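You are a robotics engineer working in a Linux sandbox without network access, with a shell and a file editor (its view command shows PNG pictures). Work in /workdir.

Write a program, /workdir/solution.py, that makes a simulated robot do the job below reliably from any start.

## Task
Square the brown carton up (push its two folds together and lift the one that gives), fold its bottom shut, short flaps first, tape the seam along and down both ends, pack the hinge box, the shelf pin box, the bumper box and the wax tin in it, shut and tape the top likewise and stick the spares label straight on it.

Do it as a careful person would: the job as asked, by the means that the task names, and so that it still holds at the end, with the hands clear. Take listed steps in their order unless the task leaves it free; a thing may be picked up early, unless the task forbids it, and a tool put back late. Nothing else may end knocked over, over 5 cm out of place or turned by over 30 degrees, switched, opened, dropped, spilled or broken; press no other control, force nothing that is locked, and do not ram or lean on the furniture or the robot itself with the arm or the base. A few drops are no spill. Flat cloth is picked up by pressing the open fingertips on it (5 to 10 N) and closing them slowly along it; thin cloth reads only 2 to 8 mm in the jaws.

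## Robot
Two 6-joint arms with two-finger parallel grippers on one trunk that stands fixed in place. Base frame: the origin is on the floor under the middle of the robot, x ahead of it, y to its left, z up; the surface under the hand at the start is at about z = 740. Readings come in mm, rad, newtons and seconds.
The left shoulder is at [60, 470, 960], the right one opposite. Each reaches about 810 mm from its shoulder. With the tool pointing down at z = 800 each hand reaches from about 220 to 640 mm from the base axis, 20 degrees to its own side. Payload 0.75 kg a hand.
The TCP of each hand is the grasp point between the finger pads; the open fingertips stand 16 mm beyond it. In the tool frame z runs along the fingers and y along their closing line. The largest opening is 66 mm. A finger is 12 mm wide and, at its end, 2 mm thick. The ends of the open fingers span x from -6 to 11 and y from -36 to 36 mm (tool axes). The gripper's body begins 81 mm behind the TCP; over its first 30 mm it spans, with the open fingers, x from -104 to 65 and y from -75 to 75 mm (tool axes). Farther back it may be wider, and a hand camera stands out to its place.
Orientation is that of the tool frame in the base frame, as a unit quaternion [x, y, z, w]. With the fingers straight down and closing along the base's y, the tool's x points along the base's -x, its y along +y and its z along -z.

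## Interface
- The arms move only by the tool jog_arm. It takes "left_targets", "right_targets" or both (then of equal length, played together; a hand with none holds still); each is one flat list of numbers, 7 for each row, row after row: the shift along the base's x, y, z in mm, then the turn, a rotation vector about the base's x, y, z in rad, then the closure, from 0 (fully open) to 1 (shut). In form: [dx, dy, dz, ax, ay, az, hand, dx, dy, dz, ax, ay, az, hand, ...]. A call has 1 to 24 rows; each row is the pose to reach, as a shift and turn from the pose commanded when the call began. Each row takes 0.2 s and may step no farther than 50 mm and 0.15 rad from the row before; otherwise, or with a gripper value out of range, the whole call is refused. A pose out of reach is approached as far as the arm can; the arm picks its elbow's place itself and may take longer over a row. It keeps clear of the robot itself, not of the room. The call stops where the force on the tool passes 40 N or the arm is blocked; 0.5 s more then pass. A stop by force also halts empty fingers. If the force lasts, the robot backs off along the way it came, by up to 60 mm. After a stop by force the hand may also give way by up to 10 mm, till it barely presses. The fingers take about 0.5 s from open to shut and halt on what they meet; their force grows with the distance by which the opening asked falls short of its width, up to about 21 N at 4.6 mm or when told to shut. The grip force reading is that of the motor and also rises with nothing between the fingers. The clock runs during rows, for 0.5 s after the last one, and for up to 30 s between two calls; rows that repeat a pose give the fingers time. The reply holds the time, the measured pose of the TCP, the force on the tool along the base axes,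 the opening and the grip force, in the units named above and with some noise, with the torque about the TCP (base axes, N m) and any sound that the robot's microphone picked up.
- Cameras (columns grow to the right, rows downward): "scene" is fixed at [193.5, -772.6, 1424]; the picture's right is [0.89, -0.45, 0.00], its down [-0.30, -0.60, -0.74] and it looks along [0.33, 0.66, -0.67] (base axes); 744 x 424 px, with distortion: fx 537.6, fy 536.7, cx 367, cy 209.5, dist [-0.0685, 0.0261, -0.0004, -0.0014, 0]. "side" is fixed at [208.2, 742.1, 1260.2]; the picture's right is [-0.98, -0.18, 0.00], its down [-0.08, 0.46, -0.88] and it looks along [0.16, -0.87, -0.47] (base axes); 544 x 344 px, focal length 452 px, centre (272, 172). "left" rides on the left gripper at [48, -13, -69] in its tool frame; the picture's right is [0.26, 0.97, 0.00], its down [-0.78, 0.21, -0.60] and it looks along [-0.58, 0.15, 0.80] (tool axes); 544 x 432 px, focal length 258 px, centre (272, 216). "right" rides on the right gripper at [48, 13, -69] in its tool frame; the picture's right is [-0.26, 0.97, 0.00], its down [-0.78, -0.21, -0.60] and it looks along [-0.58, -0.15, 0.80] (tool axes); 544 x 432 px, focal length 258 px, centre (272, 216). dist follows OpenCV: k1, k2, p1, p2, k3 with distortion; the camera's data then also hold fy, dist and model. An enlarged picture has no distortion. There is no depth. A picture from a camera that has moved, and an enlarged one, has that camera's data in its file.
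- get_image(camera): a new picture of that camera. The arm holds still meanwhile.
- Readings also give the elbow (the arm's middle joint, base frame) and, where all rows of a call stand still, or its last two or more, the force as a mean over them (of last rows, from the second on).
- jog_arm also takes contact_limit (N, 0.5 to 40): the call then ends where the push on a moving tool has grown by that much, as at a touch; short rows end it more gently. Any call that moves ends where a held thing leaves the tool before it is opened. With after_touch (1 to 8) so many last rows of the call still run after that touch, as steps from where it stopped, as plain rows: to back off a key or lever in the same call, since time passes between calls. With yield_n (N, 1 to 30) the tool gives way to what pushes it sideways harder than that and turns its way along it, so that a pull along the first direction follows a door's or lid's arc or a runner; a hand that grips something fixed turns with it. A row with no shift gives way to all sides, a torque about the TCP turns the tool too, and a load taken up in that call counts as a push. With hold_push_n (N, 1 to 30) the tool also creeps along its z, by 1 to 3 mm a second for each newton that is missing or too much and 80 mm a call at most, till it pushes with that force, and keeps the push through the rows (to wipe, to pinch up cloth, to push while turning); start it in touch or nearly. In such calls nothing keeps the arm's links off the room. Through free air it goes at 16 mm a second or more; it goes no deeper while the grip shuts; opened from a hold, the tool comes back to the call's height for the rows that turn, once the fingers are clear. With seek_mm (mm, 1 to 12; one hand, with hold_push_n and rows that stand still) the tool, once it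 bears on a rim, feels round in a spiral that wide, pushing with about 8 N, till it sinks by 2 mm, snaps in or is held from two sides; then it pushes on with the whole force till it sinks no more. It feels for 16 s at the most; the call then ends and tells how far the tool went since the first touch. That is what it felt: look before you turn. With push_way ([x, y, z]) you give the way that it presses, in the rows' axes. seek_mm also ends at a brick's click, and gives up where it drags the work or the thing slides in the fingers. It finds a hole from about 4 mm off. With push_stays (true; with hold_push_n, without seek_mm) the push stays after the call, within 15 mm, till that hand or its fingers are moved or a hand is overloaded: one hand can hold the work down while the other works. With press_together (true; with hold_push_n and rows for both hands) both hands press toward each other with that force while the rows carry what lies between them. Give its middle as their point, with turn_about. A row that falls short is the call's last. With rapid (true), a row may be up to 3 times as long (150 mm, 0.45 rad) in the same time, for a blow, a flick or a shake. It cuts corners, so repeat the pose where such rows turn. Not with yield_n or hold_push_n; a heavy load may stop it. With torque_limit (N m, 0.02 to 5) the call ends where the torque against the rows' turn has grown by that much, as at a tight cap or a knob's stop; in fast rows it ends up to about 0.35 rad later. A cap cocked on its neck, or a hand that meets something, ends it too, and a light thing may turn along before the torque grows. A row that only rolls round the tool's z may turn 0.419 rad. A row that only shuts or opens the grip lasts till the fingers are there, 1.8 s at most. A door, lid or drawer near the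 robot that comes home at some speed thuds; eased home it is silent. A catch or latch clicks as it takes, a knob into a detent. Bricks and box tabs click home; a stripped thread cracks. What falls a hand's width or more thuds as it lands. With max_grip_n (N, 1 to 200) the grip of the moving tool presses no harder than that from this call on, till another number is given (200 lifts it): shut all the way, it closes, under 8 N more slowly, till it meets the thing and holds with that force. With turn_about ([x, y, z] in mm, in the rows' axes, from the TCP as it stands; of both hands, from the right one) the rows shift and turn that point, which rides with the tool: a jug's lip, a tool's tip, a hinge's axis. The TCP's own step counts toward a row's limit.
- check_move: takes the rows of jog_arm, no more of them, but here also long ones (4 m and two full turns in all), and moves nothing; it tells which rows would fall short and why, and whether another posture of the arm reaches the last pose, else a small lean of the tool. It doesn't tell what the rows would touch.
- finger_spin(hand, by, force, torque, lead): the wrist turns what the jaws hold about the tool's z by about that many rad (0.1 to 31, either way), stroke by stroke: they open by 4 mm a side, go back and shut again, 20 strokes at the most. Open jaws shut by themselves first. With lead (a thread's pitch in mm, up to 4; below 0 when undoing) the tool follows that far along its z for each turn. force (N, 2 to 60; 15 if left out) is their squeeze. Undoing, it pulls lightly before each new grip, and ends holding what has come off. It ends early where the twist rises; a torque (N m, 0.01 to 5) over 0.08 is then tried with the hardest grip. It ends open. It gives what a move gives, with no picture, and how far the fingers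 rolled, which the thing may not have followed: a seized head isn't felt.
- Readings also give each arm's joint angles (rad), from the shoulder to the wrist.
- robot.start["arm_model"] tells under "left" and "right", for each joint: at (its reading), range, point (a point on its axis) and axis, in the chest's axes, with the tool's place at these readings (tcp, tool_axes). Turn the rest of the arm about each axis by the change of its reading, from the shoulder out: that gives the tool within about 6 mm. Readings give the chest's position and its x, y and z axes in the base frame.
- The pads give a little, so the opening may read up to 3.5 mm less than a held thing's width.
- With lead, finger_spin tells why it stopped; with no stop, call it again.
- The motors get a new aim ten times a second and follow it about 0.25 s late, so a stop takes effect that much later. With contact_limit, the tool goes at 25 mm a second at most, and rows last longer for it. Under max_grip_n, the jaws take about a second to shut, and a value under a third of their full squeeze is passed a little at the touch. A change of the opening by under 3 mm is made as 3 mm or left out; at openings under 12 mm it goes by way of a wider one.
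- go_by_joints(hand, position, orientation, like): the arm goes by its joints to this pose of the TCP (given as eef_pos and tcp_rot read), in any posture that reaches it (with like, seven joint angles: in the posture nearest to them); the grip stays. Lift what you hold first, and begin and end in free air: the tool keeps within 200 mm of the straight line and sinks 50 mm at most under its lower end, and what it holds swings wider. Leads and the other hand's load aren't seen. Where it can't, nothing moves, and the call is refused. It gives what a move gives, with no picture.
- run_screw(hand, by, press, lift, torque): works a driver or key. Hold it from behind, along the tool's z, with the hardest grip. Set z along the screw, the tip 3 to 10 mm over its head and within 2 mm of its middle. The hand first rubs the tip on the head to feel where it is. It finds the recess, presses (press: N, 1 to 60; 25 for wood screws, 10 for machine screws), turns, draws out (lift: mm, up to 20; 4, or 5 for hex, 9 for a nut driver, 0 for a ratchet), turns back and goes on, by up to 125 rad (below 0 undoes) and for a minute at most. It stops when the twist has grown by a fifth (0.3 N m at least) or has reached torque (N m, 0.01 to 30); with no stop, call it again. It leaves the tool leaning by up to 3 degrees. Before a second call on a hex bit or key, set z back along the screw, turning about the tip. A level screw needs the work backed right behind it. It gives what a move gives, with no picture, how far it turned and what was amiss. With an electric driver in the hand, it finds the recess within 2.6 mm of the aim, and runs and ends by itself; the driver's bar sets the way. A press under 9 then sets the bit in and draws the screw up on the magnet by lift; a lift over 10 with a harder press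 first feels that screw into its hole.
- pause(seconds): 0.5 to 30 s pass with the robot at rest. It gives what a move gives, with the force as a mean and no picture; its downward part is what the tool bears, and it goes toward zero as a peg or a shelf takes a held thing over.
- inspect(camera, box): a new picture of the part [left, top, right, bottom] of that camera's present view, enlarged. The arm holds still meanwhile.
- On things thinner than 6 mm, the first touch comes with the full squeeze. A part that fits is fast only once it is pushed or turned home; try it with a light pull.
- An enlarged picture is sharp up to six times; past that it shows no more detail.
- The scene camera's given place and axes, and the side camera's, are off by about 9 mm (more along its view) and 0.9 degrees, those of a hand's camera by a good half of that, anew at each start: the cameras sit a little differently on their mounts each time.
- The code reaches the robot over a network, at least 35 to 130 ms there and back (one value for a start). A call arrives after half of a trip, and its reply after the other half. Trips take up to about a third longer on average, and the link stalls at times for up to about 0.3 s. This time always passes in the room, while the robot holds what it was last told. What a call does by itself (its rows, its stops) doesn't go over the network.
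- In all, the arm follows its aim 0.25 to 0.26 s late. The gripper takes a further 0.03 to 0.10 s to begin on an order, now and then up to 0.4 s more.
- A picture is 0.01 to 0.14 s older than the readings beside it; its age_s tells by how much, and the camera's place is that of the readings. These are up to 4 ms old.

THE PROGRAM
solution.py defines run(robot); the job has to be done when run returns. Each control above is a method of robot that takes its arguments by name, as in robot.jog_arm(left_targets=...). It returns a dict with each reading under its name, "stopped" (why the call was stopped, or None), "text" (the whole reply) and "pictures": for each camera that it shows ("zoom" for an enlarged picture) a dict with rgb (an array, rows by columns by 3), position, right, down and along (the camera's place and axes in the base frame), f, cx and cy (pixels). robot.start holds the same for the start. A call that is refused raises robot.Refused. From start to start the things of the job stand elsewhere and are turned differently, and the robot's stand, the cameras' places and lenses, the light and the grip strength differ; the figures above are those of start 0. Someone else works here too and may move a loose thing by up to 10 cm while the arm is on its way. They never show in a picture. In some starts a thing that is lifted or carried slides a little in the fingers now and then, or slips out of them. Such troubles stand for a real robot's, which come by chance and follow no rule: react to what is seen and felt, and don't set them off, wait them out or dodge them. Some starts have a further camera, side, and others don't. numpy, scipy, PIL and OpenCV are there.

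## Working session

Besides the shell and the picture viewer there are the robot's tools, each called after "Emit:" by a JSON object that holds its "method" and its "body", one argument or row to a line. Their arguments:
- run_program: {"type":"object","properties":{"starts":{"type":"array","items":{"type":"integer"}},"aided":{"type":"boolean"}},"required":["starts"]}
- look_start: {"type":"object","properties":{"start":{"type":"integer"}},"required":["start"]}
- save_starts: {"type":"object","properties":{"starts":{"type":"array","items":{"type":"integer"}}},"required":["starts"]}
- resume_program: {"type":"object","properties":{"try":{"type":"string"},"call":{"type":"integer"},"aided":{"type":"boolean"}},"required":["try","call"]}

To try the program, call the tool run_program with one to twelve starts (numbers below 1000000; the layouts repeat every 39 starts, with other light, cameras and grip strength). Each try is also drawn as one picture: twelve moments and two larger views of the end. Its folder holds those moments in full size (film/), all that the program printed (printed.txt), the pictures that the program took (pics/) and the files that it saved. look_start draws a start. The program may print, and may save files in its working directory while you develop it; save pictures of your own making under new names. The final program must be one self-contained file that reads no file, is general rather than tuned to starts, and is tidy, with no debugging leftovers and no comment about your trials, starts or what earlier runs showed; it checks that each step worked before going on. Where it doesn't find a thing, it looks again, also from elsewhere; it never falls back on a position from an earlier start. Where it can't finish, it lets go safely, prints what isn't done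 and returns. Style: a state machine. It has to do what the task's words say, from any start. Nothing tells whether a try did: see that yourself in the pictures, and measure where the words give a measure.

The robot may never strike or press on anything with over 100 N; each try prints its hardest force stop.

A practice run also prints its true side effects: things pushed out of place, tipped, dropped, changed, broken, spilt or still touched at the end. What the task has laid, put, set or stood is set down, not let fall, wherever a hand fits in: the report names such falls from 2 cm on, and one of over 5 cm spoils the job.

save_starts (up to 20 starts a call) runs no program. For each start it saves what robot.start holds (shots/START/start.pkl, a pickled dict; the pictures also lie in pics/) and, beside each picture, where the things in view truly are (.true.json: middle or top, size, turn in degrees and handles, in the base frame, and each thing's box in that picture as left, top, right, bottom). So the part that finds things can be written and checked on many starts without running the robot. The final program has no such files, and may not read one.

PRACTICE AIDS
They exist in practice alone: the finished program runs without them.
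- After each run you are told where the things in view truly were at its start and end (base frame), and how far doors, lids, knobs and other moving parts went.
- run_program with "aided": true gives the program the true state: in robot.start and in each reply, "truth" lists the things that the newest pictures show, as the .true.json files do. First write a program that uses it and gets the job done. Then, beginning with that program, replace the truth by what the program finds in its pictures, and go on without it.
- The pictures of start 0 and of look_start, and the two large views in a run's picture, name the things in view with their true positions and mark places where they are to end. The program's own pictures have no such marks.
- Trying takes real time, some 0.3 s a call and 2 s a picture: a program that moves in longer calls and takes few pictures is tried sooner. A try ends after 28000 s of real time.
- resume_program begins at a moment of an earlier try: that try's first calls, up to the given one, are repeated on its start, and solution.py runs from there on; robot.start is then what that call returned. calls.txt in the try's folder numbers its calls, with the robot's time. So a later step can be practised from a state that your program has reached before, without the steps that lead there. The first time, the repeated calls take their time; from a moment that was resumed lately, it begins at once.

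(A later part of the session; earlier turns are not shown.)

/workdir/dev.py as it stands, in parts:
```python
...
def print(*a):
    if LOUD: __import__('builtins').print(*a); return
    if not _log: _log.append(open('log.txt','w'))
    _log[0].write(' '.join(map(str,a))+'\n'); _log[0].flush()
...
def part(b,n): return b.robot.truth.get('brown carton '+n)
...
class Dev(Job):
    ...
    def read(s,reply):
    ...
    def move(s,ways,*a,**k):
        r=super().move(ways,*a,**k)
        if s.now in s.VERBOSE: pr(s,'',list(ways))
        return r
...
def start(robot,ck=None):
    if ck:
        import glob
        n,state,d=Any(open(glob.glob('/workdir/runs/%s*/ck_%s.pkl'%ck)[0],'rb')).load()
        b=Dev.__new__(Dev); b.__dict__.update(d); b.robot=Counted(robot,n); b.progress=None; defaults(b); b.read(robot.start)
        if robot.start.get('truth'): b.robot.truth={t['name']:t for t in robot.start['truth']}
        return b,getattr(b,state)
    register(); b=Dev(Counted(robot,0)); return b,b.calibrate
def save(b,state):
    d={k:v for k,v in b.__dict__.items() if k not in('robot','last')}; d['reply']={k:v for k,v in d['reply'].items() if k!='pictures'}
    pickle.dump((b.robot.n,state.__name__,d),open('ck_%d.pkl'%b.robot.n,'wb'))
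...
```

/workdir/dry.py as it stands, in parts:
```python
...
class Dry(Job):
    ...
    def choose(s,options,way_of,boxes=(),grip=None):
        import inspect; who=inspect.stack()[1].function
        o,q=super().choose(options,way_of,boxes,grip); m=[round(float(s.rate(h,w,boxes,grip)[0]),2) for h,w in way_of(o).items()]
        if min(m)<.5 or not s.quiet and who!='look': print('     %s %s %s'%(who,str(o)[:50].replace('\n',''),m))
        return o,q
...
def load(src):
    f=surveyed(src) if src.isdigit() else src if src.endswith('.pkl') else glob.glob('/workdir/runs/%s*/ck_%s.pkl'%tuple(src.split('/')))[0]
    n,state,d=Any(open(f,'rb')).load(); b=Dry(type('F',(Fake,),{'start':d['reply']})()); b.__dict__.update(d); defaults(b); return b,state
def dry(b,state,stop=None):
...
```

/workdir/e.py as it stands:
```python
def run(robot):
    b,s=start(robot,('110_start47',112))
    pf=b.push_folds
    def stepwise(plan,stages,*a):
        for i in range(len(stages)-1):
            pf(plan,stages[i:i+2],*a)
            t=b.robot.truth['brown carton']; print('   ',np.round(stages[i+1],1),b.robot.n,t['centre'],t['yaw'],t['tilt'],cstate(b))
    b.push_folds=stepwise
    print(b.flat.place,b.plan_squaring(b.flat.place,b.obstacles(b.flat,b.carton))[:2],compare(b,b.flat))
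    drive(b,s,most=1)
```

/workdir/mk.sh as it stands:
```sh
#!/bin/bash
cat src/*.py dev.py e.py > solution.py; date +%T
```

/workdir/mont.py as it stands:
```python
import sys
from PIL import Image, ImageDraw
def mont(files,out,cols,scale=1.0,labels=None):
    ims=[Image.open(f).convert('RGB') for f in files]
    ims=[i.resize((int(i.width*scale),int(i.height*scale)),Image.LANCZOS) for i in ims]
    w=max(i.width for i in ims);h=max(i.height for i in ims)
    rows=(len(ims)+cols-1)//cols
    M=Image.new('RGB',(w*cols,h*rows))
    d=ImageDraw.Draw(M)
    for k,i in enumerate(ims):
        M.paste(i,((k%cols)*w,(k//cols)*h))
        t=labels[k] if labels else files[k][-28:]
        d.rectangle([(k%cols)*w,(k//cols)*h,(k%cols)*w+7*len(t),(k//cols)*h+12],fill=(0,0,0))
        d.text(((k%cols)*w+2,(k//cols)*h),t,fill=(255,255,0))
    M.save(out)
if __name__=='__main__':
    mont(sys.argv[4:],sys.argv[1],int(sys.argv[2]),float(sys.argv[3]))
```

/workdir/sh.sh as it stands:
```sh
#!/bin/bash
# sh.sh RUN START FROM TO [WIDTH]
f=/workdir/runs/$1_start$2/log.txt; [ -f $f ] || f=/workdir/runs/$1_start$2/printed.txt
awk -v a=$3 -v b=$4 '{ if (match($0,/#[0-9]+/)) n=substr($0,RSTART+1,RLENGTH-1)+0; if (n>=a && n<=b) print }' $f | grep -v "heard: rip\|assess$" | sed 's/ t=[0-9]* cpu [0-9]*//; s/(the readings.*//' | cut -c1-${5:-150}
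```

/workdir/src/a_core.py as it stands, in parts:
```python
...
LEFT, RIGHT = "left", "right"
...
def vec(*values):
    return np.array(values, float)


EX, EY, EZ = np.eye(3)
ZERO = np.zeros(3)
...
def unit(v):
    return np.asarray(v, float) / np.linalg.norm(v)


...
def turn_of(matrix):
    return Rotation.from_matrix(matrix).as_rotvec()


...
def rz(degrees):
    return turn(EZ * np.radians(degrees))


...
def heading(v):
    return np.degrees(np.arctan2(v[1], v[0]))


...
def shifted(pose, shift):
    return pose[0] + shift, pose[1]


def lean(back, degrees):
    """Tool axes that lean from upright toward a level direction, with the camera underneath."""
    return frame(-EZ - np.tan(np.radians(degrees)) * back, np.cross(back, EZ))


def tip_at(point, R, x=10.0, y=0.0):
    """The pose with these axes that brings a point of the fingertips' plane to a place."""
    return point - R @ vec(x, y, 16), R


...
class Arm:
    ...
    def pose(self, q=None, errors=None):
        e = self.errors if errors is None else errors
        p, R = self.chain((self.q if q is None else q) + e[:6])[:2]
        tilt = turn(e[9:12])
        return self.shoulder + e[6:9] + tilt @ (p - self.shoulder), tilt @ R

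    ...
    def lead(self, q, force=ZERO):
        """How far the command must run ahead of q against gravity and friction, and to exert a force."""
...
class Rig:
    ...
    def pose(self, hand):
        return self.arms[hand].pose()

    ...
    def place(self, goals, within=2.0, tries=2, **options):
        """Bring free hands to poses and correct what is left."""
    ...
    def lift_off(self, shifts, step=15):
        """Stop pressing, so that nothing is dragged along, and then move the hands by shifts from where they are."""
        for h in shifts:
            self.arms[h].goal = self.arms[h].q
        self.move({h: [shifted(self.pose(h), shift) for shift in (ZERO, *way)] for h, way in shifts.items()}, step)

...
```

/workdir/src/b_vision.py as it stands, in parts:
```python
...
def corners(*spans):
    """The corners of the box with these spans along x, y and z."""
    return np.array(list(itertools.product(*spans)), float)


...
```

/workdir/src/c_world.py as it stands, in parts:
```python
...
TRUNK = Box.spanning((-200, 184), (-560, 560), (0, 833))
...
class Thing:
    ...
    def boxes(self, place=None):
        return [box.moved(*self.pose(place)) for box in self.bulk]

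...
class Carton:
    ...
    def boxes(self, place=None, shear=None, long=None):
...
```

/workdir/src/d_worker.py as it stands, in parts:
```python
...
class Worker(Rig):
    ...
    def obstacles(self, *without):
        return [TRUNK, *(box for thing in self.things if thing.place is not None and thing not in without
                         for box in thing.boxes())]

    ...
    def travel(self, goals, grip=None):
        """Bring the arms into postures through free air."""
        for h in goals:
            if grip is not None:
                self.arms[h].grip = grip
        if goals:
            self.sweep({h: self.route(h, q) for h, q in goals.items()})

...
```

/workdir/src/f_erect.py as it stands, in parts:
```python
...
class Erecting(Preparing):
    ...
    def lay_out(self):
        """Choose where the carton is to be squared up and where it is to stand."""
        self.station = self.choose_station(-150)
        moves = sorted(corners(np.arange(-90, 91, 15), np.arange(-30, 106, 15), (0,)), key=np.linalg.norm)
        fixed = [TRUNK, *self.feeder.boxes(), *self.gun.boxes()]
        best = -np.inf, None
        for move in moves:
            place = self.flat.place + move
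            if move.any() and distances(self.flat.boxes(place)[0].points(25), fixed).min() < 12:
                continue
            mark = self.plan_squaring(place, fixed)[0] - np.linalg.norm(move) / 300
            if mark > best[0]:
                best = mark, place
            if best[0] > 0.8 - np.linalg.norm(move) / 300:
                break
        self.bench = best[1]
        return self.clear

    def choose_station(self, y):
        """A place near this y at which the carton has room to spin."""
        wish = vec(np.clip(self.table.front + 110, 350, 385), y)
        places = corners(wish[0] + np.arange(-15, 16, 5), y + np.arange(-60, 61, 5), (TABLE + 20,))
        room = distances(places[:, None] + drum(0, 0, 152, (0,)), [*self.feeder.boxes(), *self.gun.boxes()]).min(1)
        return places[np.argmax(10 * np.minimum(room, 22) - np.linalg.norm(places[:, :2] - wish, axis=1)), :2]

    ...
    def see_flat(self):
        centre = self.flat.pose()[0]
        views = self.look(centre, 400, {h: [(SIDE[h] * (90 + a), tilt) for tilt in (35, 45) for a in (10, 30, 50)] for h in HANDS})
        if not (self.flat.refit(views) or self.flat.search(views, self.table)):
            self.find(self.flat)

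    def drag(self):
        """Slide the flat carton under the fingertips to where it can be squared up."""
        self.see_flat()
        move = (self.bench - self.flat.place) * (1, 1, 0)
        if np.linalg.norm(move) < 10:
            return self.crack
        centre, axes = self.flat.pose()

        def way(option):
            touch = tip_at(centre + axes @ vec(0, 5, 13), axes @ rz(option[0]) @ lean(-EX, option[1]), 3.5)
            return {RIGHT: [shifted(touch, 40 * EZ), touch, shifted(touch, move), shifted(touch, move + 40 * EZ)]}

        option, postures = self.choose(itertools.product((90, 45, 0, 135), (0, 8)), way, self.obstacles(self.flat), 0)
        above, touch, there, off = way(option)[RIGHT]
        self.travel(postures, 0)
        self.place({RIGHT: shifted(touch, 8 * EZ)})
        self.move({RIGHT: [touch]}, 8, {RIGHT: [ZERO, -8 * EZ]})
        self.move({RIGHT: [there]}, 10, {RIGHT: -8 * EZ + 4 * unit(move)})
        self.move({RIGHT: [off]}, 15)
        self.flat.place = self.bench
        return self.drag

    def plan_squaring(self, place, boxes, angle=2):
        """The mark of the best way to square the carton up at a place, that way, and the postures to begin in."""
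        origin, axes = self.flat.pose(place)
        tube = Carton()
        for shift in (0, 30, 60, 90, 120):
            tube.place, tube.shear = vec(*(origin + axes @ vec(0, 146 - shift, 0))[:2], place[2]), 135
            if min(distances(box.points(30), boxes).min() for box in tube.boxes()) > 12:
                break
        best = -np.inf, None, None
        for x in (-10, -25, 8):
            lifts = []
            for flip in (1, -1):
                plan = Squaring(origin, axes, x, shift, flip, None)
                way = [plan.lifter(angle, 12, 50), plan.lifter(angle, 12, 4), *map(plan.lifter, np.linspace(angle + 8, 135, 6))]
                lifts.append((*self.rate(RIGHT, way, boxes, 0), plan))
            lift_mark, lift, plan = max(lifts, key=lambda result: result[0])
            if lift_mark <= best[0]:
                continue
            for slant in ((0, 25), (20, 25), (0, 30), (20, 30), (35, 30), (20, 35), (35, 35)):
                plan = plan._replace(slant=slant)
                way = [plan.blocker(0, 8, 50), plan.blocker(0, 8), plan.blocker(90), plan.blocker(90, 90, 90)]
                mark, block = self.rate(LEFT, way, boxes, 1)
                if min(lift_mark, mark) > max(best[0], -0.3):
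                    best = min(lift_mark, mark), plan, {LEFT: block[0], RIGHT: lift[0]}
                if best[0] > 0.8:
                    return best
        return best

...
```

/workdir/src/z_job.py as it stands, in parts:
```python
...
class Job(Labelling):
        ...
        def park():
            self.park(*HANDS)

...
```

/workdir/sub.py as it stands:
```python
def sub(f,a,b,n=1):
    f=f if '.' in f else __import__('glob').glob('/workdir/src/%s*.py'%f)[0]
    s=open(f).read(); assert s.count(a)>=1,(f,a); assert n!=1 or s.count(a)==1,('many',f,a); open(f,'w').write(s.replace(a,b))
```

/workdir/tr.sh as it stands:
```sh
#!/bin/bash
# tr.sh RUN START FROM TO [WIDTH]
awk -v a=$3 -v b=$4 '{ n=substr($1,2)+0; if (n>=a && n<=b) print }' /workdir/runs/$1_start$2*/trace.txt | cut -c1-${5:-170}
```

Emit:
{"method": "resume_program", "body": {
  "try": "110_start47",
  "call": 112,
  "aided": true
}}

```text
start 47: the program crashed; ended at 214 s after 0 calls; force stops 0; side effects: none; picture: runs/112_start47/film.png
truly, at the start (base frame, mm): brown carton middle [553.0, -231.0, 742.0], turned -113.0 degrees; hinge box middle [398.0, -48.0, 760.0], turned 176.0 degrees; brown carton inside top [512.0, -213.0, 828.0], turned -113.0 degrees; shelf pin box middle [375.0, 139.0, 755.0], turned -36.0 degrees; bumper box middle [507.0, 23.0, 752.0], turned -101.0 degrees; wax tin middle [485.0, 138.0, 757.0], turned -115.0 degrees; spares label middle [614.0, 63.0, 815.0], turned -92.0 degrees; brown carton back bottom flap middle [399.0, -350.0, 752.0], turned to 0.0 degrees (shut 90.0, open 0.0); brown carton back wall middle [485.0, -387.0, 752.0], turned to 178.0 degrees (shut 90.0, open 0.0); brown carton right bottom flap middle [389.0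, -384.0, 745.0], turned to -0.0 degrees (shut 90.0, open 0.0); brown carton right wall middle [471.0, -420.0, 745.0], turned to 2.0 degrees (shut 90.0, open 0.0); brown carton front bottom flap middle [467.0, -194.0, 742.0], turned to 0.0 degrees (shut 90.0, open 0.0); brown carton left bottom flap middle [484.0, -163.0, 749.0], turned to 0.0 degrees (shut 90.0, open 0.0); brown carton back top flap middle [571.0, -424.0, 752.0], turned to 0.0 degrees (shut 90.0, open 0.0); brown carton left wall middle [567.0, -199.0, 749.0], turned to 2.0 degrees (shut 90.0, open 0.0); brown carton right top flap middle [554.0, -455.0, 745.0], turned to -0.0 degrees (shut 90.0, open 0.0)
truly, at the end (base frame, mm): brown carton middle [473.0, -158.0, 742.0], turned -120.0 degrees; hinge box middle [402.0, 211.0, 760.0], turned -179.0 degrees; brown carton inside top [434.0, -136.0, 828.0], turned -120.0 degrees; shelf pin box middle [375.0, 139.0, 755.0], turned -36.0 degrees; bumper box middle [498.0, 217.0, 752.0], turned -91.0 degrees; wax tin middle [485.0, 138.0, 757.0], turned -115.0 degrees; spares label middle [614.0, 63.0, 815.0], turned -92.0 degrees; brown carton left bottom flap middle [412.0, -83.0, 749.0], turned to 0.0 degrees (shut 90.0, open 0.0); brown carton front bottom flap middle [391.0, -111.0, 742.0], turned to 0.0 degrees (shut 90.0, open 0.0); brown carton left wall middle [490.0, -127.0, 749.0], turned to 2.0 degrees (shut 90.0, open 0.0); brown carton right top flap middle [450.0, -380.0, 745.0], turned to -0.0 degrees (shut 90.0, open 0.0); brown carton back top flap middle [471.0, -352.0, 752.0], turned to 0.0 degrees (shut 90.0, open 0.0); brown carton right wall middle [372.0, -336.0, 745.0], turned to 2.0 degrees (shut 90.0, open 0.0); brown carton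 back wall middle [389.0, -305.0, 752.0], turned to 178.0 degrees (shut 90.0, open 0.0); brown carton right bottom flap middle [293.0, -292.0, 745.0], turned to -0.0 degrees (shut 90.0, open 0.0); brown carton back bottom flap middle [307.0, -259.0, 751.0], turned to 0.4 degrees (shut 90.0, open 0.0)
truly, parts that move: brown carton back bottom flap turns from 90 (shut) to 0 (open) degrees: 0 at the start, 0 to 0.4 on the way, 0.4 at the end; brown carton back wall turns from 90 (shut) to 0 (open) degrees: 178 at the start, 178 to 178 on the way, 178 at the end; brown carton right bottom flap turns from 90 (shut) to 0 (open) degrees: -0 at the start, -0 to -0 on the way, -0 at the end; brown carton right wall turns from 90 (shut) to 0 (open) degrees: 2 at the start, 2 to 2 on the way, 2 at the end; brown carton front bottom flap turns from 90 (shut) to 0 (open) degrees: 0 at the start, 0 to 0 on the way, 0 at the end; brown carton left bottom flap turns from 90 (shut) to 0 (open) degrees: 0 at the start, 0 to 0 on the way, 0 at the end; brown carton back top flap turns from 90 (shut) to 0 (open) degrees: 0 at the start, 0 to 0 on the way, 0 at the end; brown carton left wall turns from 90 (shut) to 0 (open) degrees: 2 at the start, 2 to 2 on the way, 2 at the end
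Traceback (most recent call last):
  File "solution.py", line 2398, in run
    drive(b,s,most=1)
    ~~~~~^^^^^^^^^^^^
  File "solution.py", line 2347, in drive
    if b.now not in('calibrate','survey'): save(b,state)
                                           ~~~~^^^^^^^^^
  File "solution.py", line 2343, in save
    pickle.dump((b.robot.n,state.__name__,d),open('ck_%d.pkl'%b.robot.n,'wb'))
    ~~~~~~~~~~~^^^^^^^^^^^^^^^^^^^^^^^^^^^^^^^^^^^^^^^^^^^^^^^^^^^^^^^^^^^^^^^
AttributeError: Can't get local object 'run.<locals>.stepwise'
```

```bash
cd /workdir; sed -i "s/if k not in('robot','last')}/if k not in('robot','last') and not callable(v)}/" dev.py; ./mk.sh
```

```text
15:52:23
```

Emit:
{"method": "resume_program", "body": {
  "try": "110_start47",
  "call": 112,
  "aided": true
}}

```text
start 47: the program ran to its end; ended at 246 s after 25 calls; force stops 0; side effects: none; picture: runs/113_start47/film.png
truly, at the start (base frame, mm): brown carton middle [553.0, -231.0, 742.0], turned -113.0 degrees; hinge box middle [398.0, -48.0, 760.0], turned 176.0 degrees; brown carton inside top [512.0, -213.0, 828.0], turned -113.0 degrees; shelf pin box middle [375.0, 139.0, 755.0], turned -36.0 degrees; bumper box middle [507.0, 23.0, 752.0], turned -101.0 degrees; wax tin middle [485.0, 138.0, 757.0], turned -115.0 degrees; spares label middle [614.0, 63.0, 815.0], turned -92.0 degrees; brown carton back bottom flap middle [399.0, -350.0, 752.0], turned to 0.0 degrees (shut 90.0, open 0.0); brown carton back wall middle [485.0, -387.0, 752.0], turned to 178.0 degrees (shut 90.0, open 0.0); brown carton right bottom flap middle [389.0, -384.0, 745.0], turned to -0.0 degrees (shut 90.0, open 0.0); brown carton right wall middle [471.0, -420.0,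 745.0], turned to 2.0 degrees (shut 90.0, open 0.0); brown carton front bottom flap middle [467.0, -194.0, 742.0], turned to 0.0 degrees (shut 90.0, open 0.0); brown carton left bottom flap middle [484.0, -163.0, 749.0], turned to 0.0 degrees (shut 90.0, open 0.0); brown carton back top flap middle [571.0, -424.0, 752.0], turned to 0.0 degrees (shut 90.0, open 0.0); brown carton left wall middle [567.0, -199.0, 749.0], turned to 2.0 degrees (shut 90.0, open 0.0); brown carton right top flap middle [554.0, -455.0, 745.0], turned to -0.0 degrees (shut 90.0, open 0.0)
truly, at the end (base frame, mm): brown carton middle [474.0, -157.0, 742.0], turned -119.0 degrees; hinge box middle [402.0, 211.0, 760.0], turned -179.0 degrees; brown carton inside top [435.0, -135.0, 829.0], turned -119.0 degrees; shelf pin box middle [375.0, 139.0, 755.0], turned -36.0 degrees; bumper box middle [498.0, 217.0, 752.0], turned -91.0 degrees; wax tin middle [485.0, 138.0, 757.0], turned -115.0 degrees; spares label middle [614.0, 63.0, 815.0], turned -92.0 degrees; brown carton right wall middle [374.0, -336.0, 745.0], turned to 2.0 degrees (shut 90.0, open 0.0); brown carton left wall middle [491.0, -126.0, 749.0], turned to 2.0 degrees (shut 90.0, open 0.0); brown carton left bottom flap middle [413.0, -82.0, 749.0], turned to 0.1 degrees (shut 90.0, open 0.0); label feeder middle [640.0, 62.0, 777.0], turned -92.0 degrees; brown carton right bottom flap middle [296.0, -292.0, 745.0], turned to -0.2 degrees (shut 90.0, open 0.0); brown carton back wall middle [391.0, -305.0, 752.0], turned to 178.0 degrees (shut 90.0, open 0.0); brown carton back bottom flap middle [309.0, -259.0, 751.0], turned to 0.5 degrees (shut 90.0, open 0.0); brown carton right top flap middle [452.0, -380.0, 745.0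], turned to 0.0 degrees (shut 90.0, open 0.0); brown carton front bottom flap middle [392.0, -111.0, 742.0], turned to 0.0 degrees (shut 90.0, open 0.0)
truly, parts that move: brown carton back bottom flap turns from 90 (shut) to 0 (open) degrees: 0 at the start, 0 to 0.5 on the way, 0.5 at the end; brown carton back wall turns from 90 (shut) to 0 (open) degrees: 178 at the start, 177.9 to 178 on the way, 178 at the end; brown carton right bottom flap turns from 90 (shut) to 0 (open) degrees: -0 at the start, -0.2 to -0 on the way, -0.2 at the end; brown carton right wall turns from 90 (shut) to 0 (open) degrees: 2 at the start, 2 to 2.1 on the way, 2 at the end; brown carton front bottom flap turns from 90 (shut) to 0 (open) degrees: 0 at the start, 0 to 0 on the way, 0 at the end; brown carton left bottom flap turns from 90 (shut) to 0 (open) degrees: 0 at the start, 0 to 0.1 on the way, 0.1 at the end; brown carton back top flap turns from 90 (shut) to 0 (open) degrees: 0 at the start, 0 to 0 on the way, 0 at the end; brown carton left wall turns from 90 (shut) to 0 (open) degrees: 2 at the start, 2 to 2.1 on the way, 2 at the end
```

```bash
cd /workdir; cat runs/113*/log.txt | cut -c1-220; ./tr.sh 113 47 0 999
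```

```text
[ 428.2 -232.1  -28.9] (np.float64(-0.17029216635688582), Squaring(origin=array([ 428.2, -232.1,  740. ]), axes=array([[ 0.9,  0.5,  0. ],
       [-0.5,  0.9,  0. ],
       [ 0. ,  0. ,  1. ]]), x=-25, shift=30, flip=1, slant=(35, 30))) flat [428, -232, -29] err [-2.3 -0.5] 1
== #112 t=0 cpu 0 crack
    [ 2.  0.  2. 10.  0.] 123 [473.0, -158.0, 742.0] -120.0 0 c[431, -232, 747] y-29.4 lw=2
    [ 2.   0.   4.2 10.   0. ] 124 [473.0, -158.0, 742.0] -120.0 0 c[431, -232, 747] y-29.4 lw=2
    [ 2.   0.   6.4 10.   0. ] 125 [473.0, -158.0, 742.0] -120.0 0 c[431, -232, 747] y-29.4 lw=2
    [ 2.   0.   8.6 10.   0. ] 126 [473.0, -158.0, 742.0] -120.0 0 c[431, -232, 747] y-29.4 lw=2
    [ 2.   0.  10.8 10.   0. ] 127 [473.0, -158.0, 742.0] -119.0 0 c[431, -232, 747] y-29.4 lw=2
    [ 6.   0.  10.8 10.   0. ] 128 [473.0, -159.0, 745.0] -119.0 2 c[431, -233, 752] y-29.3 lw=2
    [10.   0.  10.8 10.   0. ] 129 [472.0, -159.0, 748.0] -119.0 3 c[430, -232, 758] y-29.7 tilt3 lw=2
    [16.   0.  10.8 10.   0. ] 130 [472.0, -159.0, 754.0] -119.0 6 c[431, -232, 767] y-29.6 tilt6 lw=2
    [22.   0.   8.6  8.   0. ] 131 [473.0, -158.0, 758.0] -119.0 8 c[432, -231, 774] y-29.4 tilt8 lw=2
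    [30.   0.   6.5  6.   0. ] 132 [474.0, -157.0, 764.0] -119.0 11 c[433, -230, 784] y-29.3 tilt11 lw=2
    [30  0  3  3  0] 133 [475.0, -156.0, 764.0] -119.0 11 c[434, -228, 785] y-29.3 tilt11 lw=2
    [22  4  0  2  0] 134 [474.0, -157.0, 742.0] -119.0 0 c[432, -231, 747] y-29.1 lw=2
    [12  4  0  2  0] 135 [474.0, -157.0, 742.0] -119.0 0 c[432, -231, 747] y-29.1 lw=2
    [5 4 0 2 0] 136 [474.0, -157.0, 742.0] -119.0 0 c[432, -231, 747] y-29.1 lw=2
crack: the carton does not open
#112 crack l[394,-35,984] F[6,-6,0] o66 r[397,-394,1014] F[6,1,1] o66  
#113 crack l[509,-14,812] e[2,3,6] F[-10,9,1] o0 r[319,-388,810] e[0,-3,-2] F[1,-1,3] o66 c[431, -232, 747] y-29.4 lw=2 
#114 crack l[504,-21,760] e[-3,-3,-1] F[-9,9,2] o0 r[317,-386,770] e[-3,-1,-1] F[1,-1,4] o66 c[431, -232, 747] y-29.4 lw=2 
#115 crack l[504,-20,760] e[-3,-2,-1] F[10,-11,-3] o0 r[321,-385,772] e[2,0,0] F[-3,-1,-1] o66 c[431, -232, 747] y-29.4 lw=2 
#116 crack l[514,-15,765] e[7,3,3] F[8,-6,-3] o0 c[431, -232, 747] y-29.4 lw=2 
#117 crack l[512,-14,758] e[6,4,3] F[-5,4,10] o0 c[431, -232, 747] y-29.4 lw=2 
#118 crack r[320,-385,768] e[1,1,1] F[0,2,3] o65 c[431, -232, 747] y-29.4 lw=2 
#119 crack r[321,-385,777] e[2,0,1] F[0,-1,-4] o66 c[431, -232, 747] y-29.4 lw=2 
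#120 crack r[320,-385,777] e[1,0,1] F[4,1,-2] o66 c[431, -232, 747] y-29.4 lw=2 
#121 crack r[317,-384,776] e[-3,0,0] F[3,0,-2] o66 c[431, -232, 747] y-29.4 lw=2 
#122 crack r[319,-384,777] e[0,1,1] F[-3,0,2] o66 c[431, -232, 747] y-29.4 lw=2 
#123 crack l[513,-16,759] e[10,9,4] F[-7,14,13] o0 r[324,-377,775] e[0,1,-1] F[-3,-2,2] o66 c[431, -232, 747] y-29.4 lw=2 
#124 crack l[513,-18,759] e[10,7,3] F[11,0,11] o0 r[325,-375,776] e[1,3,0] F[-2,-3,1] o66 c[431, -232, 747] y-29.4 lw=2 
#125 crack l[503,-26,758] e[0,-1,3] F[0,10,10] o0 r[324,-374,776] e[1,4,0] F[-4,-4,0] o66 c[431, -232, 747] y-29.4 lw=2 
#126 crack l[502,-26,758] e[-1,-2,3] F[12,3,10] o0 r[324,-375,775] e[1,3,-1] F[-2,-6,4] o66 c[431, -232, 747] y-29.4 lw=2 
#127 crack l[502,-27,759] e[-1,-2,4] F[10,7,9] o0 r[324,-375,775] e[1,3,-1] F[-4,-8,0] o66 c[431, -232, 747] y-29.4 lw=2 
#128 crack l[502,-27,759] e[-1,-2,4] F[10,8,9] o0 r[323,-375,787] e[0,3,-1] F[-2,-8,-5] o66 c[431, -233, 752] y-29.3 lw=2 
#129 crack l[501,-28,759] e[-2,-3,4] F[7,9,10] o0 r[323,-374,799] e[-1,2,-1] F[-4,-8,-5] o66 c[430, -232, 758] y-29.7 tilt3 lw=2 
#130 crack l[501,-28,759] e[-2,-3,4] F[9,8,10] o0 r[324,-373,816] e[-2,0,-1] F[-5,-9,-5] o66 c[431, -232, 767] y-29.6 tilt6 lw=2 
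#131 crack l[501,-28,758] e[-2,-3,3] F[-1,15,11] o0 r[326,-371,832] e[-3,-2,-1] F[-4,-11,-3] o66 c[432, -231, 774] y-29.4 tilt8 lw=2 
#132 crack l[502,-26,759] e[-1,-2,3] F[-4,14,9] o0 r[329,-367,852] e[-5,-8,-3] F[-8,-13,-3] o66 c[433, -230, 784] y-29.3 tilt11 lw=2 
#133 crack l[503,-25,758] e[0,-1,3] F[2,3,7] o0 r[329,-366,853] e[-4,-7,-3] F[-5,-8,-1] o66 c[434, -228, 785] y-29.3 tilt11 lw=2 
#134 crack l[503,-23,760] e[-2,-2,4] F[9,-10,1] o0 r[327,-372,832] e[0,0,-1] F[1,1,4] o66 c[432, -231, 747] y-29.1 lw=2 
#135 crack l[503,-23,759] e[-2,-1,4] F[10,-9,1] o0 r[322,-379,805] e[-1,0,0] F[1,1,3] o66 c[432, -231, 747] y-29.1 lw=2 
#136 crack l[502,-23,759] e[-3,-1,3] F[9,-9,1] o0 r[319,-382,784] e[-3,0,-1] F[1,2,2] o66 c[432, -231, 747] y-29.1 lw=2 
#137 crack l[512,-1,809] e[0,5,-10] F[2,-1,-4] o0 r[309,-400,845] e[0,-1,1] F[-1,0,-4] o66 c[432, -231, 747] y-29.1 lw=2 
```

```bash
cd /workdir; cat > e.py <<'EOF'
def run(robot):
    b,s=start(robot,('110_start47',112)); b.now='x'
    def true():
        t=b.robot.truth['brown carton']; l,r=vec(*part(b,'left wall')['centre']),vec(*part(b,'right wall')['centre'])
        return vec(*((l+r)/2)[:2],heading(l-r)-90)
    def drag(move,y=5,N=8,az=90,n=1):
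        p0=true(); centre,axes=b.flat.pose(p0)
        def touch(k):
            c,a=b.flat.pose(p0+k*move); return tip_at(c+a@vec(0,y,np.interp(y,(35,204),(13,7))),a@rz(az)@lean(-EX,0),3.5)
        o,q=b.choose([0],lambda _:{RIGHT:[shifted(touch(0),40*EZ),touch(0),touch(1)]})
        b.travel(q,0); b.place({RIGHT:shifted(touch(0),8*EZ)}); b.move({RIGHT:[touch(0)]},8,{RIGHT:[ZERO,-N*EZ]})
        d=(touch(1)[0]-touch(0)[0]); d=d/max(np.linalg.norm(d),5)
        h0=b.pose(RIGHT)
        b.move({RIGHT:[touch(k) for k in np.linspace(0,1,6)[1:]]},10,{RIGHT:-N*EZ+N/2*d})
        h1=b.pose(RIGHT); p1=true()
        b.lift_off({RIGHT:[30*EZ]})
        print('move',move,'y',y,'N',N,'az',az,'hand',(h1[0]-h0[0]).round(),'%.0f'%np.degrees(turn_of(h1[1]@h0[1].T)[2]),'flat',(p1-p0).round(),'after',(true()-p0).round(),true().round())
    b.park(LEFT)
    drag(vec(0,0,15)); drag(vec(-40,-30,15)); drag(vec(40,0,-15),az=0); drag(vec(-40,0,15),y=90); drag(vec(0,0,10),y=-30); drag(vec(0,40,0),N=4); drag(vec(30,-30,-15),N=4)
EOF
./mk.sh
```

```text
15:54:30
```

Emit:
{"method": "resume_program", "body": {
  "try": "110_start47",
  "call": 112,
  "aided": true
}}

```text
start 47: the program ran to its end; ended at 279 s after 44 calls; force stops 0; side effects: none; picture: runs/114_start47/film.png
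truly, at the start (base frame, mm): brown carton middle [553.0, -231.0, 742.0], turned -113.0 degrees; hinge box middle [398.0, -48.0, 760.0], turned 176.0 degrees; brown carton inside top [512.0, -213.0, 828.0], turned -113.0 degrees; shelf pin box middle [375.0, 139.0, 755.0], turned -36.0 degrees; bumper box middle [507.0, 23.0, 752.0], turned -101.0 degrees; wax tin middle [485.0, 138.0, 757.0], turned -115.0 degrees; spares label middle [614.0, 63.0, 815.0], turned -92.0 degrees; brown carton back bottom flap middle [399.0, -350.0, 752.0], turned to 0.0 degrees (shut 90.0, open 0.0); brown carton back wall middle [485.0, -387.0, 752.0], turned to 178.0 degrees (shut 90.0, open 0.0); brown carton right bottom flap middle [389.0, -384.0, 745.0], turned to -0.0 degrees (shut 90.0, open 0.0); brown carton right wall middle [471.0, -420.0, 745.0], turned to 2.0 degrees (shut 90.0, open 0.0); brown carton front bottom flap middle [467.0, -194.0, 742.0], turned to 0.0 degrees (shut 90.0, open 0.0); brown carton left bottom flap middle [484.0, -163.0, 749.0], turned to 0.0 degrees (shut 90.0, open 0.0); brown carton back top flap middle [571.0, -424.0, 752.0], turned to 0.0 degrees (shut 90.0, open 0.0); brown carton left wall middle [567.0, -199.0, 749.0], turned to 2.0 degrees (shut 90.0, open 0.0); brown carton right top flap middle [554.0, -455.0, 745.0], turned to -0.0 degrees (shut 90.0, open 0.0)
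truly, at the end (base frame, mm): brown carton middle [433.0, -155.0, 742.0], turned -105.0 degrees; hinge box middle [402.0, 211.0, 760.0], turned -179.0 degrees; brown carton inside top [389.0, -144.0, 828.0], turned -105.0 degrees; shelf pin box middle [375.0, 139.0, 755.0], turned -36.0 degrees; bumper box middle [498.0, 217.0, 752.0], turned -91.0 degrees; wax tin middle [485.0, 138.0, 757.0], turned -115.0 degrees; spares label middle [614.0, 63.0, 815.0], turned -92.0 degrees; brown carton back wall middle [390.0, -319.0, 752.0], turned to 178.0 degrees (shut 90.0, open 0.0); brown carton back top flap middle [481.0, -343.0, 752.0], turned to 0.0 degrees (shut 90.0, open 0.0); brown carton right wall middle [381.0, -354.0, 745.0], turned to 2.0 degrees (shut 90.0, open 0.0); brown carton front top flap middle [523.0, -178.0, 742.0], turned to 0.0 degrees (shut 90.0, open 0.0); brown carton right top flap middle [468.0, -376.0, 745.0], turned to -0.0 degrees (shut 90.0, open 0.0); brown carton back bottom flap middle [299.0, -296.0, 751.0], turned to 0.4 degrees (shut 90.0, open 0.0); brown carton left wall middle [441.0, -121.0, 749.0], turned to 2.0 degrees (shut 90.0, open 0.0); brown carton left top flap middle [528.0, -143.0, 749.0], turned to 0.0 degrees (shut 90.0, open 0.0); brown carton front bottom flap middle [342.0, -131.0, 742.0], turned to 0.0 degrees (shut 90.0, open 0.0)
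truly, parts that move: brown carton back bottom flap turns from 90 (shut) to 0 (open) degrees: 0 at the start, 0 to 0.4 on the way, 0.4 at the end; brown carton back wall turns from 90 (shut) to 0 (open) degrees: 178 at the start, 178 to 178 on the way, 178 at the end; brown carton right bottom flap turns from 90 (shut) to 0 (open) degrees: -0 at the start, -0 to -0 on the way, -0 at the end; brown carton right wall turns from 90 (shut) to 0 (open) degrees: 2 at the start, 2 to 2 on the way, 2 at the end; brown carton front bottom flap turns from 90 (shut) to 0 (open) degrees: 0 at the start, 0 to 0 on the way, 0 at the end; brown carton left bottom flap turns from 90 (shut) to 0 (open) degrees: 0 at the start, 0 to 0 on the way, 0 at the end; brown carton back top flap turns from 90 (shut) to 0 (open) degrees: 0 at the start, 0 to 0 on the way, 0 at the end; brown carton left wall turns from 90 (shut) to 0 (open) degrees: 2 at the start, 2 to 2 on the way, 2 at the end
```

```bash
cd /workdir; cat runs/114*/log.txt | cut -c1-220
```

```text
move [ 0.  0. 15.] y 5 N 8 az 90 hand [-4.  6.  0.] 15 flat [-4. -2.  1.] after [-5. -2.  1.] [ 426. -234.  -29.]
move [-40. -30.  15.] y 5 N 8 az 90 hand [-44. -31.   0.] 15 flat [-28. -20.   0.] after [-28. -20.   0.] [ 398. -254.  -29.]
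move [ 40.   0. -15.] y 5 N 8 az 0 hand [44. -2.  1.] -14 flat [32.  4.  1.] after [32.  4.  1.] [ 430. -250.  -28.]
move [-40.   0.  15.] y 90 N 8 az 90 hand [-67.  12.   0.] 15 flat [-40.   4.  12.] after [-40.   4.  12.] [ 390. -246.  -16.]
move [ 0.  0. 10.] y -30 N 8 az 90 hand [ 3.  2. -0.] 10 flat [ 2. -2.  1.] after [ 2. -2.  1.] [ 392. -249.  -15.]
move [ 0. 40.  0.] y 5 N 4 az 90 hand [-2. 39. -0.] 0 flat [ 0. 22. -1.] after [ 0. 22. -1.] [ 392. -228.  -16.]
move [ 30. -30. -15.] y 5 N 4 az 90 hand [ 33. -31.  -0.] -15 flat [ 18. -10.   2.] after [ 18. -10.   2.] [ 411. -238.  -14.]
```

```bash
cd /workdir; cat > t.py <<'EOF'
from sub import sub
import re
s=open('src/f_erect.py').read()
a=s.index('    def drag(self):'); b=s.index('    def plan_squaring')
s=s[:a]+'''    def drag(self):
        """Slide the flat carton under the fingertips to where it can be squared up. Towed by an end, it turns as well."""
        flat, spread = self.flat, 15000.0  # the square of the radius at which the table's friction acts
        for _ in range(7):
            self.see_flat()
            centre, axes = flat.pose()
            (across, along, _), swing = (self.bench - flat.place) * (1, 1, 0) @ axes, np.radians(self.bench[2] - flat.place[2])
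            if np.hypot(across, along) < 12 and abs(swing) < 0.11:
                break
            if abs(swing) > 0.11:
                across = np.copysign(max(abs(across), spread * abs(swing) / 140), across)
            lever = np.clip(-spread * swing * across / (across ** 2 + 400), -140, 140)

            def way(option):
                share, azimuth, tilt = option
                y = 10 + share * lever
                move = axes @ vec(across * (1 + (y - 10) ** 2 / spread), along, 0)
                touch = tip_at(centre + axes @ vec(0, y, np.interp(y, (35, 204), (13, 7))), axes @ rz(azimuth) @ lean(-EX, tilt), 3.5)
                there = shifted(touch, move + 8 * unit(move))
                return {RIGHT: [shifted(touch, 40 * EZ), touch, there, shifted(there, 40 * EZ)]}

            option, postures = self.choose(itertools.product((1, 0.6, 0.3, 0), (90, 45, 0, 135), (0, 8)), way, self.obstacles(flat), 0)
            _, touch, there, _ = way(option)[RIGHT]
            self.travel(postures, 0)
            self.place({RIGHT: shifted(touch, 8 * EZ)})
            self.move({RIGHT: [touch]}, 8, {RIGHT: [ZERO, -8 * EZ]})
            self.move({RIGHT: [there]}, 10, {RIGHT: -8 * EZ + 4 * unit(there[0] - touch[0])})
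            self.lift_off({RIGHT: [40 * EZ]})
            flat.place = flat.place + axes @ vec(across, along, 0) + vec(0, 0, np.degrees(-option[0] * lever * across / spread))
        else:
            self.see_flat()
        return self.crack

'''+s[b:]
open('src/f_erect.py','w').write(s)
sub('f_','''        moves = sorted(corners(np.arange(-90, 91, 15), np.arange(-30, 106, 15), (0,)), key=np.linalg.norm)
''','''        swing = np.clip(self.flat.place[2], -8, 16) - self.flat.place[2]
        moves = sorted(corners(np.arange(-135, 91, 15), np.arange(-45, 106, 15), {swing, swing / 2, 0}), key=cost)
''')
sub('f_','''        self.station = self.choose_station(-150)
''','''        def cost(move):
            return np.linalg.norm(move[:2]) / 400 + abs(move[2] - swing) / 50

        self.station = self.choose_station(-150)
''')
sub('f_','''            mark = self.plan_squaring(place, fixed)[0] - np.linalg.norm(move) / 300
''','''            mark = self.plan_squaring(place, fixed)[0] - cost(move)
''')
sub('f_','''            if best[0] > 0.8 - np.linalg.norm(move) / 300:''','''            if best[0] > 0.8 - cost(move):''')
sub('f_','''                if min(lift_mark, mark) > max(best[0], -0.3):
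                    best = min(lift_mark, mark), plan, {LEFT: block[0], RIGHT: lift[0]}
''','''                mark = min(lift_mark, mark - (slant[1] - 25) / 60)
                if mark > max(best[0], -0.4):
                    best = mark, plan, {LEFT: block[0], RIGHT: lift[0]}
''')
EOF
python3 t.py; cat > t2.py <<'EOF'
import sys; sys.argv=['x']; exec(open('/workdir/dry.py').read())
for st in (40,41,42,43,44,45,47,49,50,51,52,56):
    b,s=load('110_start%d/47'%st); b.now='lay_out'; t=time.time(); b.lay_out()
    m,plan,q=b.plan_squaring(b.bench,[TRUNK,*b.feeder.boxes(),*b.gun.boxes()])
    give=max(abs(np.diff([arm.lead(q[h],k*plan.axes[:,1])[0] for k in (0,1)])[0]) for h,arm in b.arms.items())
    print(st,b.flat.place.round(),b.bench.round(),'%.2f'%m,plan[2:],'push %.1f'%(.105/give),'feeder',b.feeder.place.round(),'st',b.station,'cpu %.0f'%(time.time()-t))
EOF
python3 t2.py
```

```text
40 [ 361. -283.    0.] [ 361. -283.    0.] 0.94 (-10, 30, 1, (0, 25)) push 23.3 feeder [534.  42.  -6.] st [ 350. -150.] cpu 0
41 [ 445. -218.   13.] [ 430. -203.   13.] 0.93 (-25, 0, -1, (0, 25)) push 17.0 feeder [665. 165. -27.] st [ 385. -150.] cpu 0
42 [ 441. -342.   14.] [ 411. -297.   14.] 0.82 (-10, 0, -1, (0, 25)) push 18.8 feeder [566.  68. -12.] st [ 350. -150.] cpu 2
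43 [ 460. -225.  -26.] [ 460. -225.   -8.] 0.86 (-10, 30, 1, (20, 30)) push 14.4 feeder [666.  90. -12.] st [ 379. -150.] cpu 0
44 [ 444. -277.    2.] [ 429. -277.    2.] 0.93 (-10, 0, -1, (0, 25)) push 18.3 feeder [620.  23.  14.] st [ 350. -150.] cpu 0
45 [ 379. -228.  -12.] [ 379. -228.   -8.] 0.95 (-10, 30, 1, (0, 25)) push 16.9 feeder [617.  60.  32.] st [ 350. -150.] cpu 0
47 [ 517. -307.  -23.] [ 472. -277.   -8.] 0.77 (-25, 0, 1, (35, 35)) push 14.3 feeder [639.  66.  -4.] st [ 376. -150.] cpu 4
49 [ 430. -272.    1.] [ 430. -272.    1.] 0.85 (-10, 30, 1, (20, 30)) push 18.6 feeder [625.  62.  -3.] st [ 350. -150.] cpu 0
50 [ 326. -152.    3.] [ 326. -152.    3.] 0.94 (-10, 120, 1, (0, 25)) push 24.2 feeder [614. 168.  36.] st [ 350. -150.] cpu 0
51 [ 461. -182.    0.] [ 461. -182.    0.] 0.95 (-10, 30, 1, (0, 25)) push 17.3 feeder [631. 145.  -3.] st [ 379. -150.] cpu 0
52 [ 375. -124.  -12.] [ 375. -109.   -8.] 0.95 (-10, 30, 1, (0, 25)) push 17.8 feeder [618. 190.  -6.] st [ 350. -150.] cpu 0
56 [ 387. -221.  -23.] [ 387. -206.   -8.] 0.95 (-10, 0, 1, (0, 25)) push 16.7 feeder [639. 123. -63.] st [ 350. -150.] cpu 0
```

```bash
cd /workdir; cat > t.py <<'EOF'
from sub import sub
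sub('f_','mark - (slant[1] - 25) / 60)','mark - (slant[1] - 25) / 20)')
sub('f_','np.linalg.norm(move[:2]) / 400 + abs(move[2] - swing) / 50','np.linalg.norm(move[:2]) / 600 + abs(move[2] - swing) / 50')
sub('f_','((0, 25), (20, 25), (0, 30), (20, 30), (35, 30), (20, 35), (35, 35))','((0, 25), (20, 25), (35, 25), (0, 30), (20, 30), (35, 30), (20, 35), (35, 35))')
sub('f_','max(best[0], -0.4)','max(best[0], -0.6)')
EOF
python3 t.py; python3 t2.py; ./sh.sh 110 56 660 800 250 | head -20; ./sh.sh 110 52 600 800 250 | head -24
```

```text
40 [ 361. -283.    0.] [ 361. -283.    0.] 0.94 (-10, 30, 1, (0, 25)) push 23.3 feeder [534.  42.  -6.] st [ 350. -150.] cpu 0
41 [ 445. -218.   13.] [ 430. -203.   13.] 0.93 (-25, 0, -1, (0, 25)) push 17.0 feeder [665. 165. -27.] st [ 385. -150.] cpu 0
42 [ 441. -342.   14.] [ 411. -297.   14.] 0.82 (-10, 0, -1, (0, 25)) push 18.8 feeder [566.  68. -12.] st [ 350. -150.] cpu 3
43 [ 460. -225.  -26.] [ 460. -225.   -8.] 0.94 (-10, 30, 1, (35, 25)) push 14.5 feeder [666.  90. -12.] st [ 379. -150.] cpu 0
44 [ 444. -277.    2.] [ 429. -277.    2.] 0.93 (-10, 0, -1, (0, 25)) push 18.3 feeder [620.  23.  14.] st [ 350. -150.] cpu 0
45 [ 379. -228.  -12.] [ 379. -228.   -8.] 0.95 (-10, 30, 1, (0, 25)) push 16.9 feeder [617.  60.  32.] st [ 350. -150.] cpu 0
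47 [ 517. -307.  -23.] [ 457. -247.   -8.] 0.80 (-25, 30, 1, (35, 25)) push 14.8 feeder [639.  66.  -4.] st [ 376. -150.] cpu 6
49 [ 430. -272.    1.] [ 430. -272.    1.] 0.94 (-25, 30, 1, (20, 25)) push 19.4 feeder [625.  62.  -3.] st [ 350. -150.] cpu 0
50 [ 326. -152.    3.] [ 326. -152.    3.] 0.94 (-10, 120, 1, (0, 25)) push 24.2 feeder [614. 168.  36.] st [ 350. -150.] cpu 0
51 [ 461. -182.    0.] [ 461. -182.    0.] 0.95 (-10, 30, 1, (0, 25)) push 17.3 feeder [631. 145.  -3.] st [ 379. -150.] cpu 0
52 [ 375. -124.  -12.] [ 375. -109.   -8.] 0.95 (-10, 30, 1, (0, 25)) push 17.8 feeder [618. 190.  -6.] st [ 350. -150.] cpu 0
56 [ 387. -221.  -23.] [ 387. -206.   -8.] 0.95 (-10, 0, 1, (0, 25)) push 16.7 feeder [639. 123. -63.] st [ 350. -150.] cpu 0
  #660 confirm True tape [463, -504, 6] err [-3.4 -0.4] 0
  #665 seen [ 351.  -156.5    3.2] sh 90 [90. 90.] [90. 55.] [1.02] | true c[353, -156, 792] y3.8 btf=53 ftf=54 lBf=90 ltf=93 lw=92 rBf=90 rtf=93
== #665 fold_long
== #676 fetch_gun
   taped ###...............
  #678 seen [ 351.  -154.5    3.8] sh 90 [90. 90.] [90. 90.] [1.12] | true c[353, -156, 792] y3.8 bBf=90 btf=90 fBf=90 ftf=90 ltf=93 rBf=90 rtf=93
  #681 confirm True tape [463, -504, 6] err [-3.4 -0.4] 0
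== #685 lay_tape
  #686 hold [-61.9 -17.3  21.   50.5] centre err [-1.7 -0.  -0. ] tilt 52/51 yaw 11/11
  #690 hold [-63.9 -17.6  21.   49.5] centre err [ 0.3  0.6 -0. ] tilt 88/89 yaw 97/96
  #698 hold [-63.9 -18.2  20.5  50. ] centre err [1.7 0.6 0.2] tilt 90/90 yaw 93/94
  #709 heard: snap
== #710 return_gun
  #711 hold [-62.8 -17.4  17.4  55.1] centre err [3.6 0.1 0.8] tilt 95/90 yaw 75/93
  #714 hold [-61.8 -17.6  19.4  51.1] centre err [-1.8  0.3  0.1] tilt 52/51 yaw 6/6
  #719 confirm True tape [454, -506, 6] err [-3.5  0.3] 0
   taped ##########........
  #724 seen [ 351.5 -156.5    3.8] sh 90 [90. 90.] [90. 90.] [1.0] | true c[353, -156, 792] y3.8 btf=90 ftf=90 lBf=90 ltf=93 lw=92 rBf=90 rtf=93
== #724 spin
   taped ...#######........
  #606 hold [-60.4 -17.2  20.9  51. ] centre err [1.2 0.4 3.6] tilt 85/85 yaw 112/111
  #615 heard: snap
== #616 return_gun
  #617 hold [-64.4 -17.7  22.4  53.5] centre err [ 5.6 -0.8 -0.1] tilt 93/91 yaw 81/90
  #619 hold [-62.6 -16.6  22.4  53.5] centre err [ 2.6  0.1 -0. ] tilt 54/52 yaw 25/23
  #624 confirm True tape [479, -420, 24] err [0.9 1.3] 0
   taped ##################
  #629 seen [ 350.5 -154.     1.5] sh 90 [90. 90.] [90. 90.] [1.21] | true c[348, -154, 792] y1.6 btf=90 ftf=90 lBf=90 ltf=93 lw=92 rBf=90 rtf=93
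== #629 fetch_label
== #644 stick_label
  label in hand (array([-137. ,   12.5,   79.8,  110.2]), np.float64(0.030884145511275468)) {'name': 'spares label', 'centre': [554.0, 261.0, 775.0], 'size': [76.0, 114.0, 0.0], 'yaw': -11.0, 'tilt': 65, 'foot_top_z': [740.0, 809.0]}
stick_label: the label is not in the grip
== #647 recover
   taped ##################
  #654 seen [ 350.5 -154.     1.5] sh 90 [90. 90.] [90. 90.] [1.17] | true c[348, -154, 792] y1.6 btf=90 ftf=90 lBf=90 ltf=93 lw=92 rBf=90 rtf=93
== #654 fetch_label
== #667 stick_label
  label in hand (array([-127.2,   14. ,   77. ,  114. ]), np.float64(-0.017257217980804856)) {'name': 'spares label', 'centre': [554.0, 261.0, 775.0], 'size': [76.0, 114.0, 0.0], 'yaw': -11.0, 'tilt': 65, 'foot_top_z': [740.0, 809.0]}
stick_label: the label is not in the grip
== #671 recover
   taped ##################
  #678 seen [ 350.5 -153.5    1.5] sh 90 [90. 90.] [90. 90.] [1.22] | true c[348, -154, 792] y1.6 btf=90 ftf=90 lBf=90 ltf=93 lw=92 rBf=90 rtf=93
== #678 fetch_label
  #690 STOP stopped in row 4 (left hand): the held thing left the tool; the commanded pose is now the measured one
```

```bash
cd /workdir; ./sh.sh 110 56 770 900 250 | grep -v "taped\|seen" | head -12; grep get_image runs/110_start56/calls.txt | awk '{print $1}' | tail -22 | tr '\n' ' '; echo; ls runs/110_start56/pics | grep png | tail -22 | tr '\n' ' '; echo;  grep get_image runs/110_start52/calls.txt | awk '{print $1}' | tail -26 | tr '\n' ' '; echo; ls runs/110_start52/pics | grep png | tail -26 | tr '\n' ' '; sed -n '629,648p' runs/110_start52/calls.txt | tr '\n' ';'
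```

```text
  #770 hold [-63.8 -18.1  20.6  50.2] centre err [ 1.5  0.5 -0.1] tilt 90/90 yaw 92/93
  #778 hold [-61.6 -17.6  18.6  50.6] centre err [0.4 0.8 1.3] tilt 90/89 yaw 91/96
  #790 heard: snap
== #791 return_gun
  #792 hold [-62.1 -17.8  18.1  53.1] centre err [ 3.3 -0.5  0.3] tilt 93/90 yaw 79/92
  #794 hold [-62.4 -16.2  19.1  50.8] centre err [-0.9 -0.5 -0.6] tilt 51/50 yaw 7/6
  #799 confirm True tape [455, -506, 5] err [-3.2 -0.7] 0
== #804 fetch_label
== #819 stick_label
  label in hand (array([-123.8,   11. ,   76.8,  110.2]), np.float64(-0.10658820478536654)) {'name': 'spares label', 'centre': [620.0, 88.0, 815.0], 'size': [76.0, 114.0, 0.0], 'yaw': -56.0, 'tilt': 0, 'foot_top_z': [814.0, 816.0]}
stick_label: the label is not in the grip
== #822 recover
766 770 778 792 794 799 803 804 807 822 829 830 833 838 839 842 856 863 864 867 872 873 
824_right.png 829_right.png 837_right.png 851_right.png 853_right.png 858_right.png 862_left.png 863_right.png 866_left.png 882_right.png 889_left.png 890_right.png 893_left.png 898_left.png 899_right.png 902_left.png 916_right.png 923_left.png 924_right.png 928_left.png 933_left.png 934_right.png 
606 617 619 624 628 629 632 647 653 654 657 671 677 678 681 696 703 704 707 720 726 727 730 741 747 748 
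660_right.png 672_right.png 674_right.png 679_right.png 683_left.png 684_right.png 687_left.png 703_right.png 709_left.png 710_right.png 713_left.png 727_right.png 733_left.png 734_right.png 738_left.png 753_right.png 760_left.png 761_right.png 764_left.png 778_right.png 784_left.png 785_right.png 788_left.png 799_right.png 805_left.png 806_right.png 629 1243.0 s get_image;630 1246.8 s jog_arm;631 1249.4 s jog_arm;632 1249.5 s get_image;633 1255.2 s jog_arm;634 1258.0 s jog_arm;635 1259.2 s jog_arm;636 1260.2 s jog_arm;637 1261.2 s jog_arm;638 1262.6 s jog_arm;639 1263.6 s jog_arm;640 1264.5 s jog_arm;641 1265.7 s jog_arm;642 1267.7 s jog_arm;643 1270.7 s jog_arm;644 1275.5 s jog_arm;645 1276.5 s jog_arm;646 1279.7 s jog_arm;647 1279.8 s get_image;648 1281.3 s jog_arm;
```

```bash
cd /workdir; python3 mont.py v/a.png 3 0.85 runs/110_start56/pics/{866,893}_left.png runs/110_start56/pics/882_right.png runs/110_start52/pics/{687,713}_left.png runs/110_start52/pics/703_right.png; grep -h "label in hand" runs/110_start4[135]/printed.txt runs/110_start51/printed.txt | cut -c1-230 | head -5
```

```text
  label in hand (array([ 0.5, -1. ,  0. , 34.5]), np.float64(0.9777718695709555)) {'name': 'spares label', 'centre': [339.0, -148.0, 845.0], 'size': [76.0, 114.0, 0.0], 'yaw': 177.0, 'tilt': 1, 'foot_top_z': [845.0, 846.0]}
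  label in hand (array([ 0.5, -2. , -0.5, 33. ]), np.float64(0.980382398069791)) {'name': 'spares label', 'centre': [332.0, -150.0, 846.0], 'size': [76.0, 114.0, 0.0], 'yaw': -179.0, 'tilt': 1, 'foot_top_z': [845.0, 846.0]}
  label in hand (array([-2. , -6. ,  5. , 37.5]), np.float64(0.9554736394785712)) {'name': 'spares label', 'centre': [308.0, -160.0, 943.0], 'size': [76.0, 114.0, 0.0], 'yaw': 177.0, 'tilt': 36, 'foot_top_z': [906.0, 981.0]}
  label in hand (array([-2. , -6. ,  5. , 37.5]), np.float64(0.9554736394785712)) {'name': 'spares label', 'centre': [308.0, -160.0, 943.0], 'size': [76.0, 114.0, 0.0], 'yaw': 177.0, 'tilt': 36, 'foot_top_z': [906.0, 981.0]}
  label in hand (array([-2. , -6. ,  5. , 37.5]), np.float64(0.9554736394785712)) {'name': 'spares label', 'centre': [308.0, -160.0, 943.0], 'size': [76.0, 114.0, 0.0], 'yaw': 177.0, 'tilt': 36, 'foot_top_z': [906.0, 981.0]}
```

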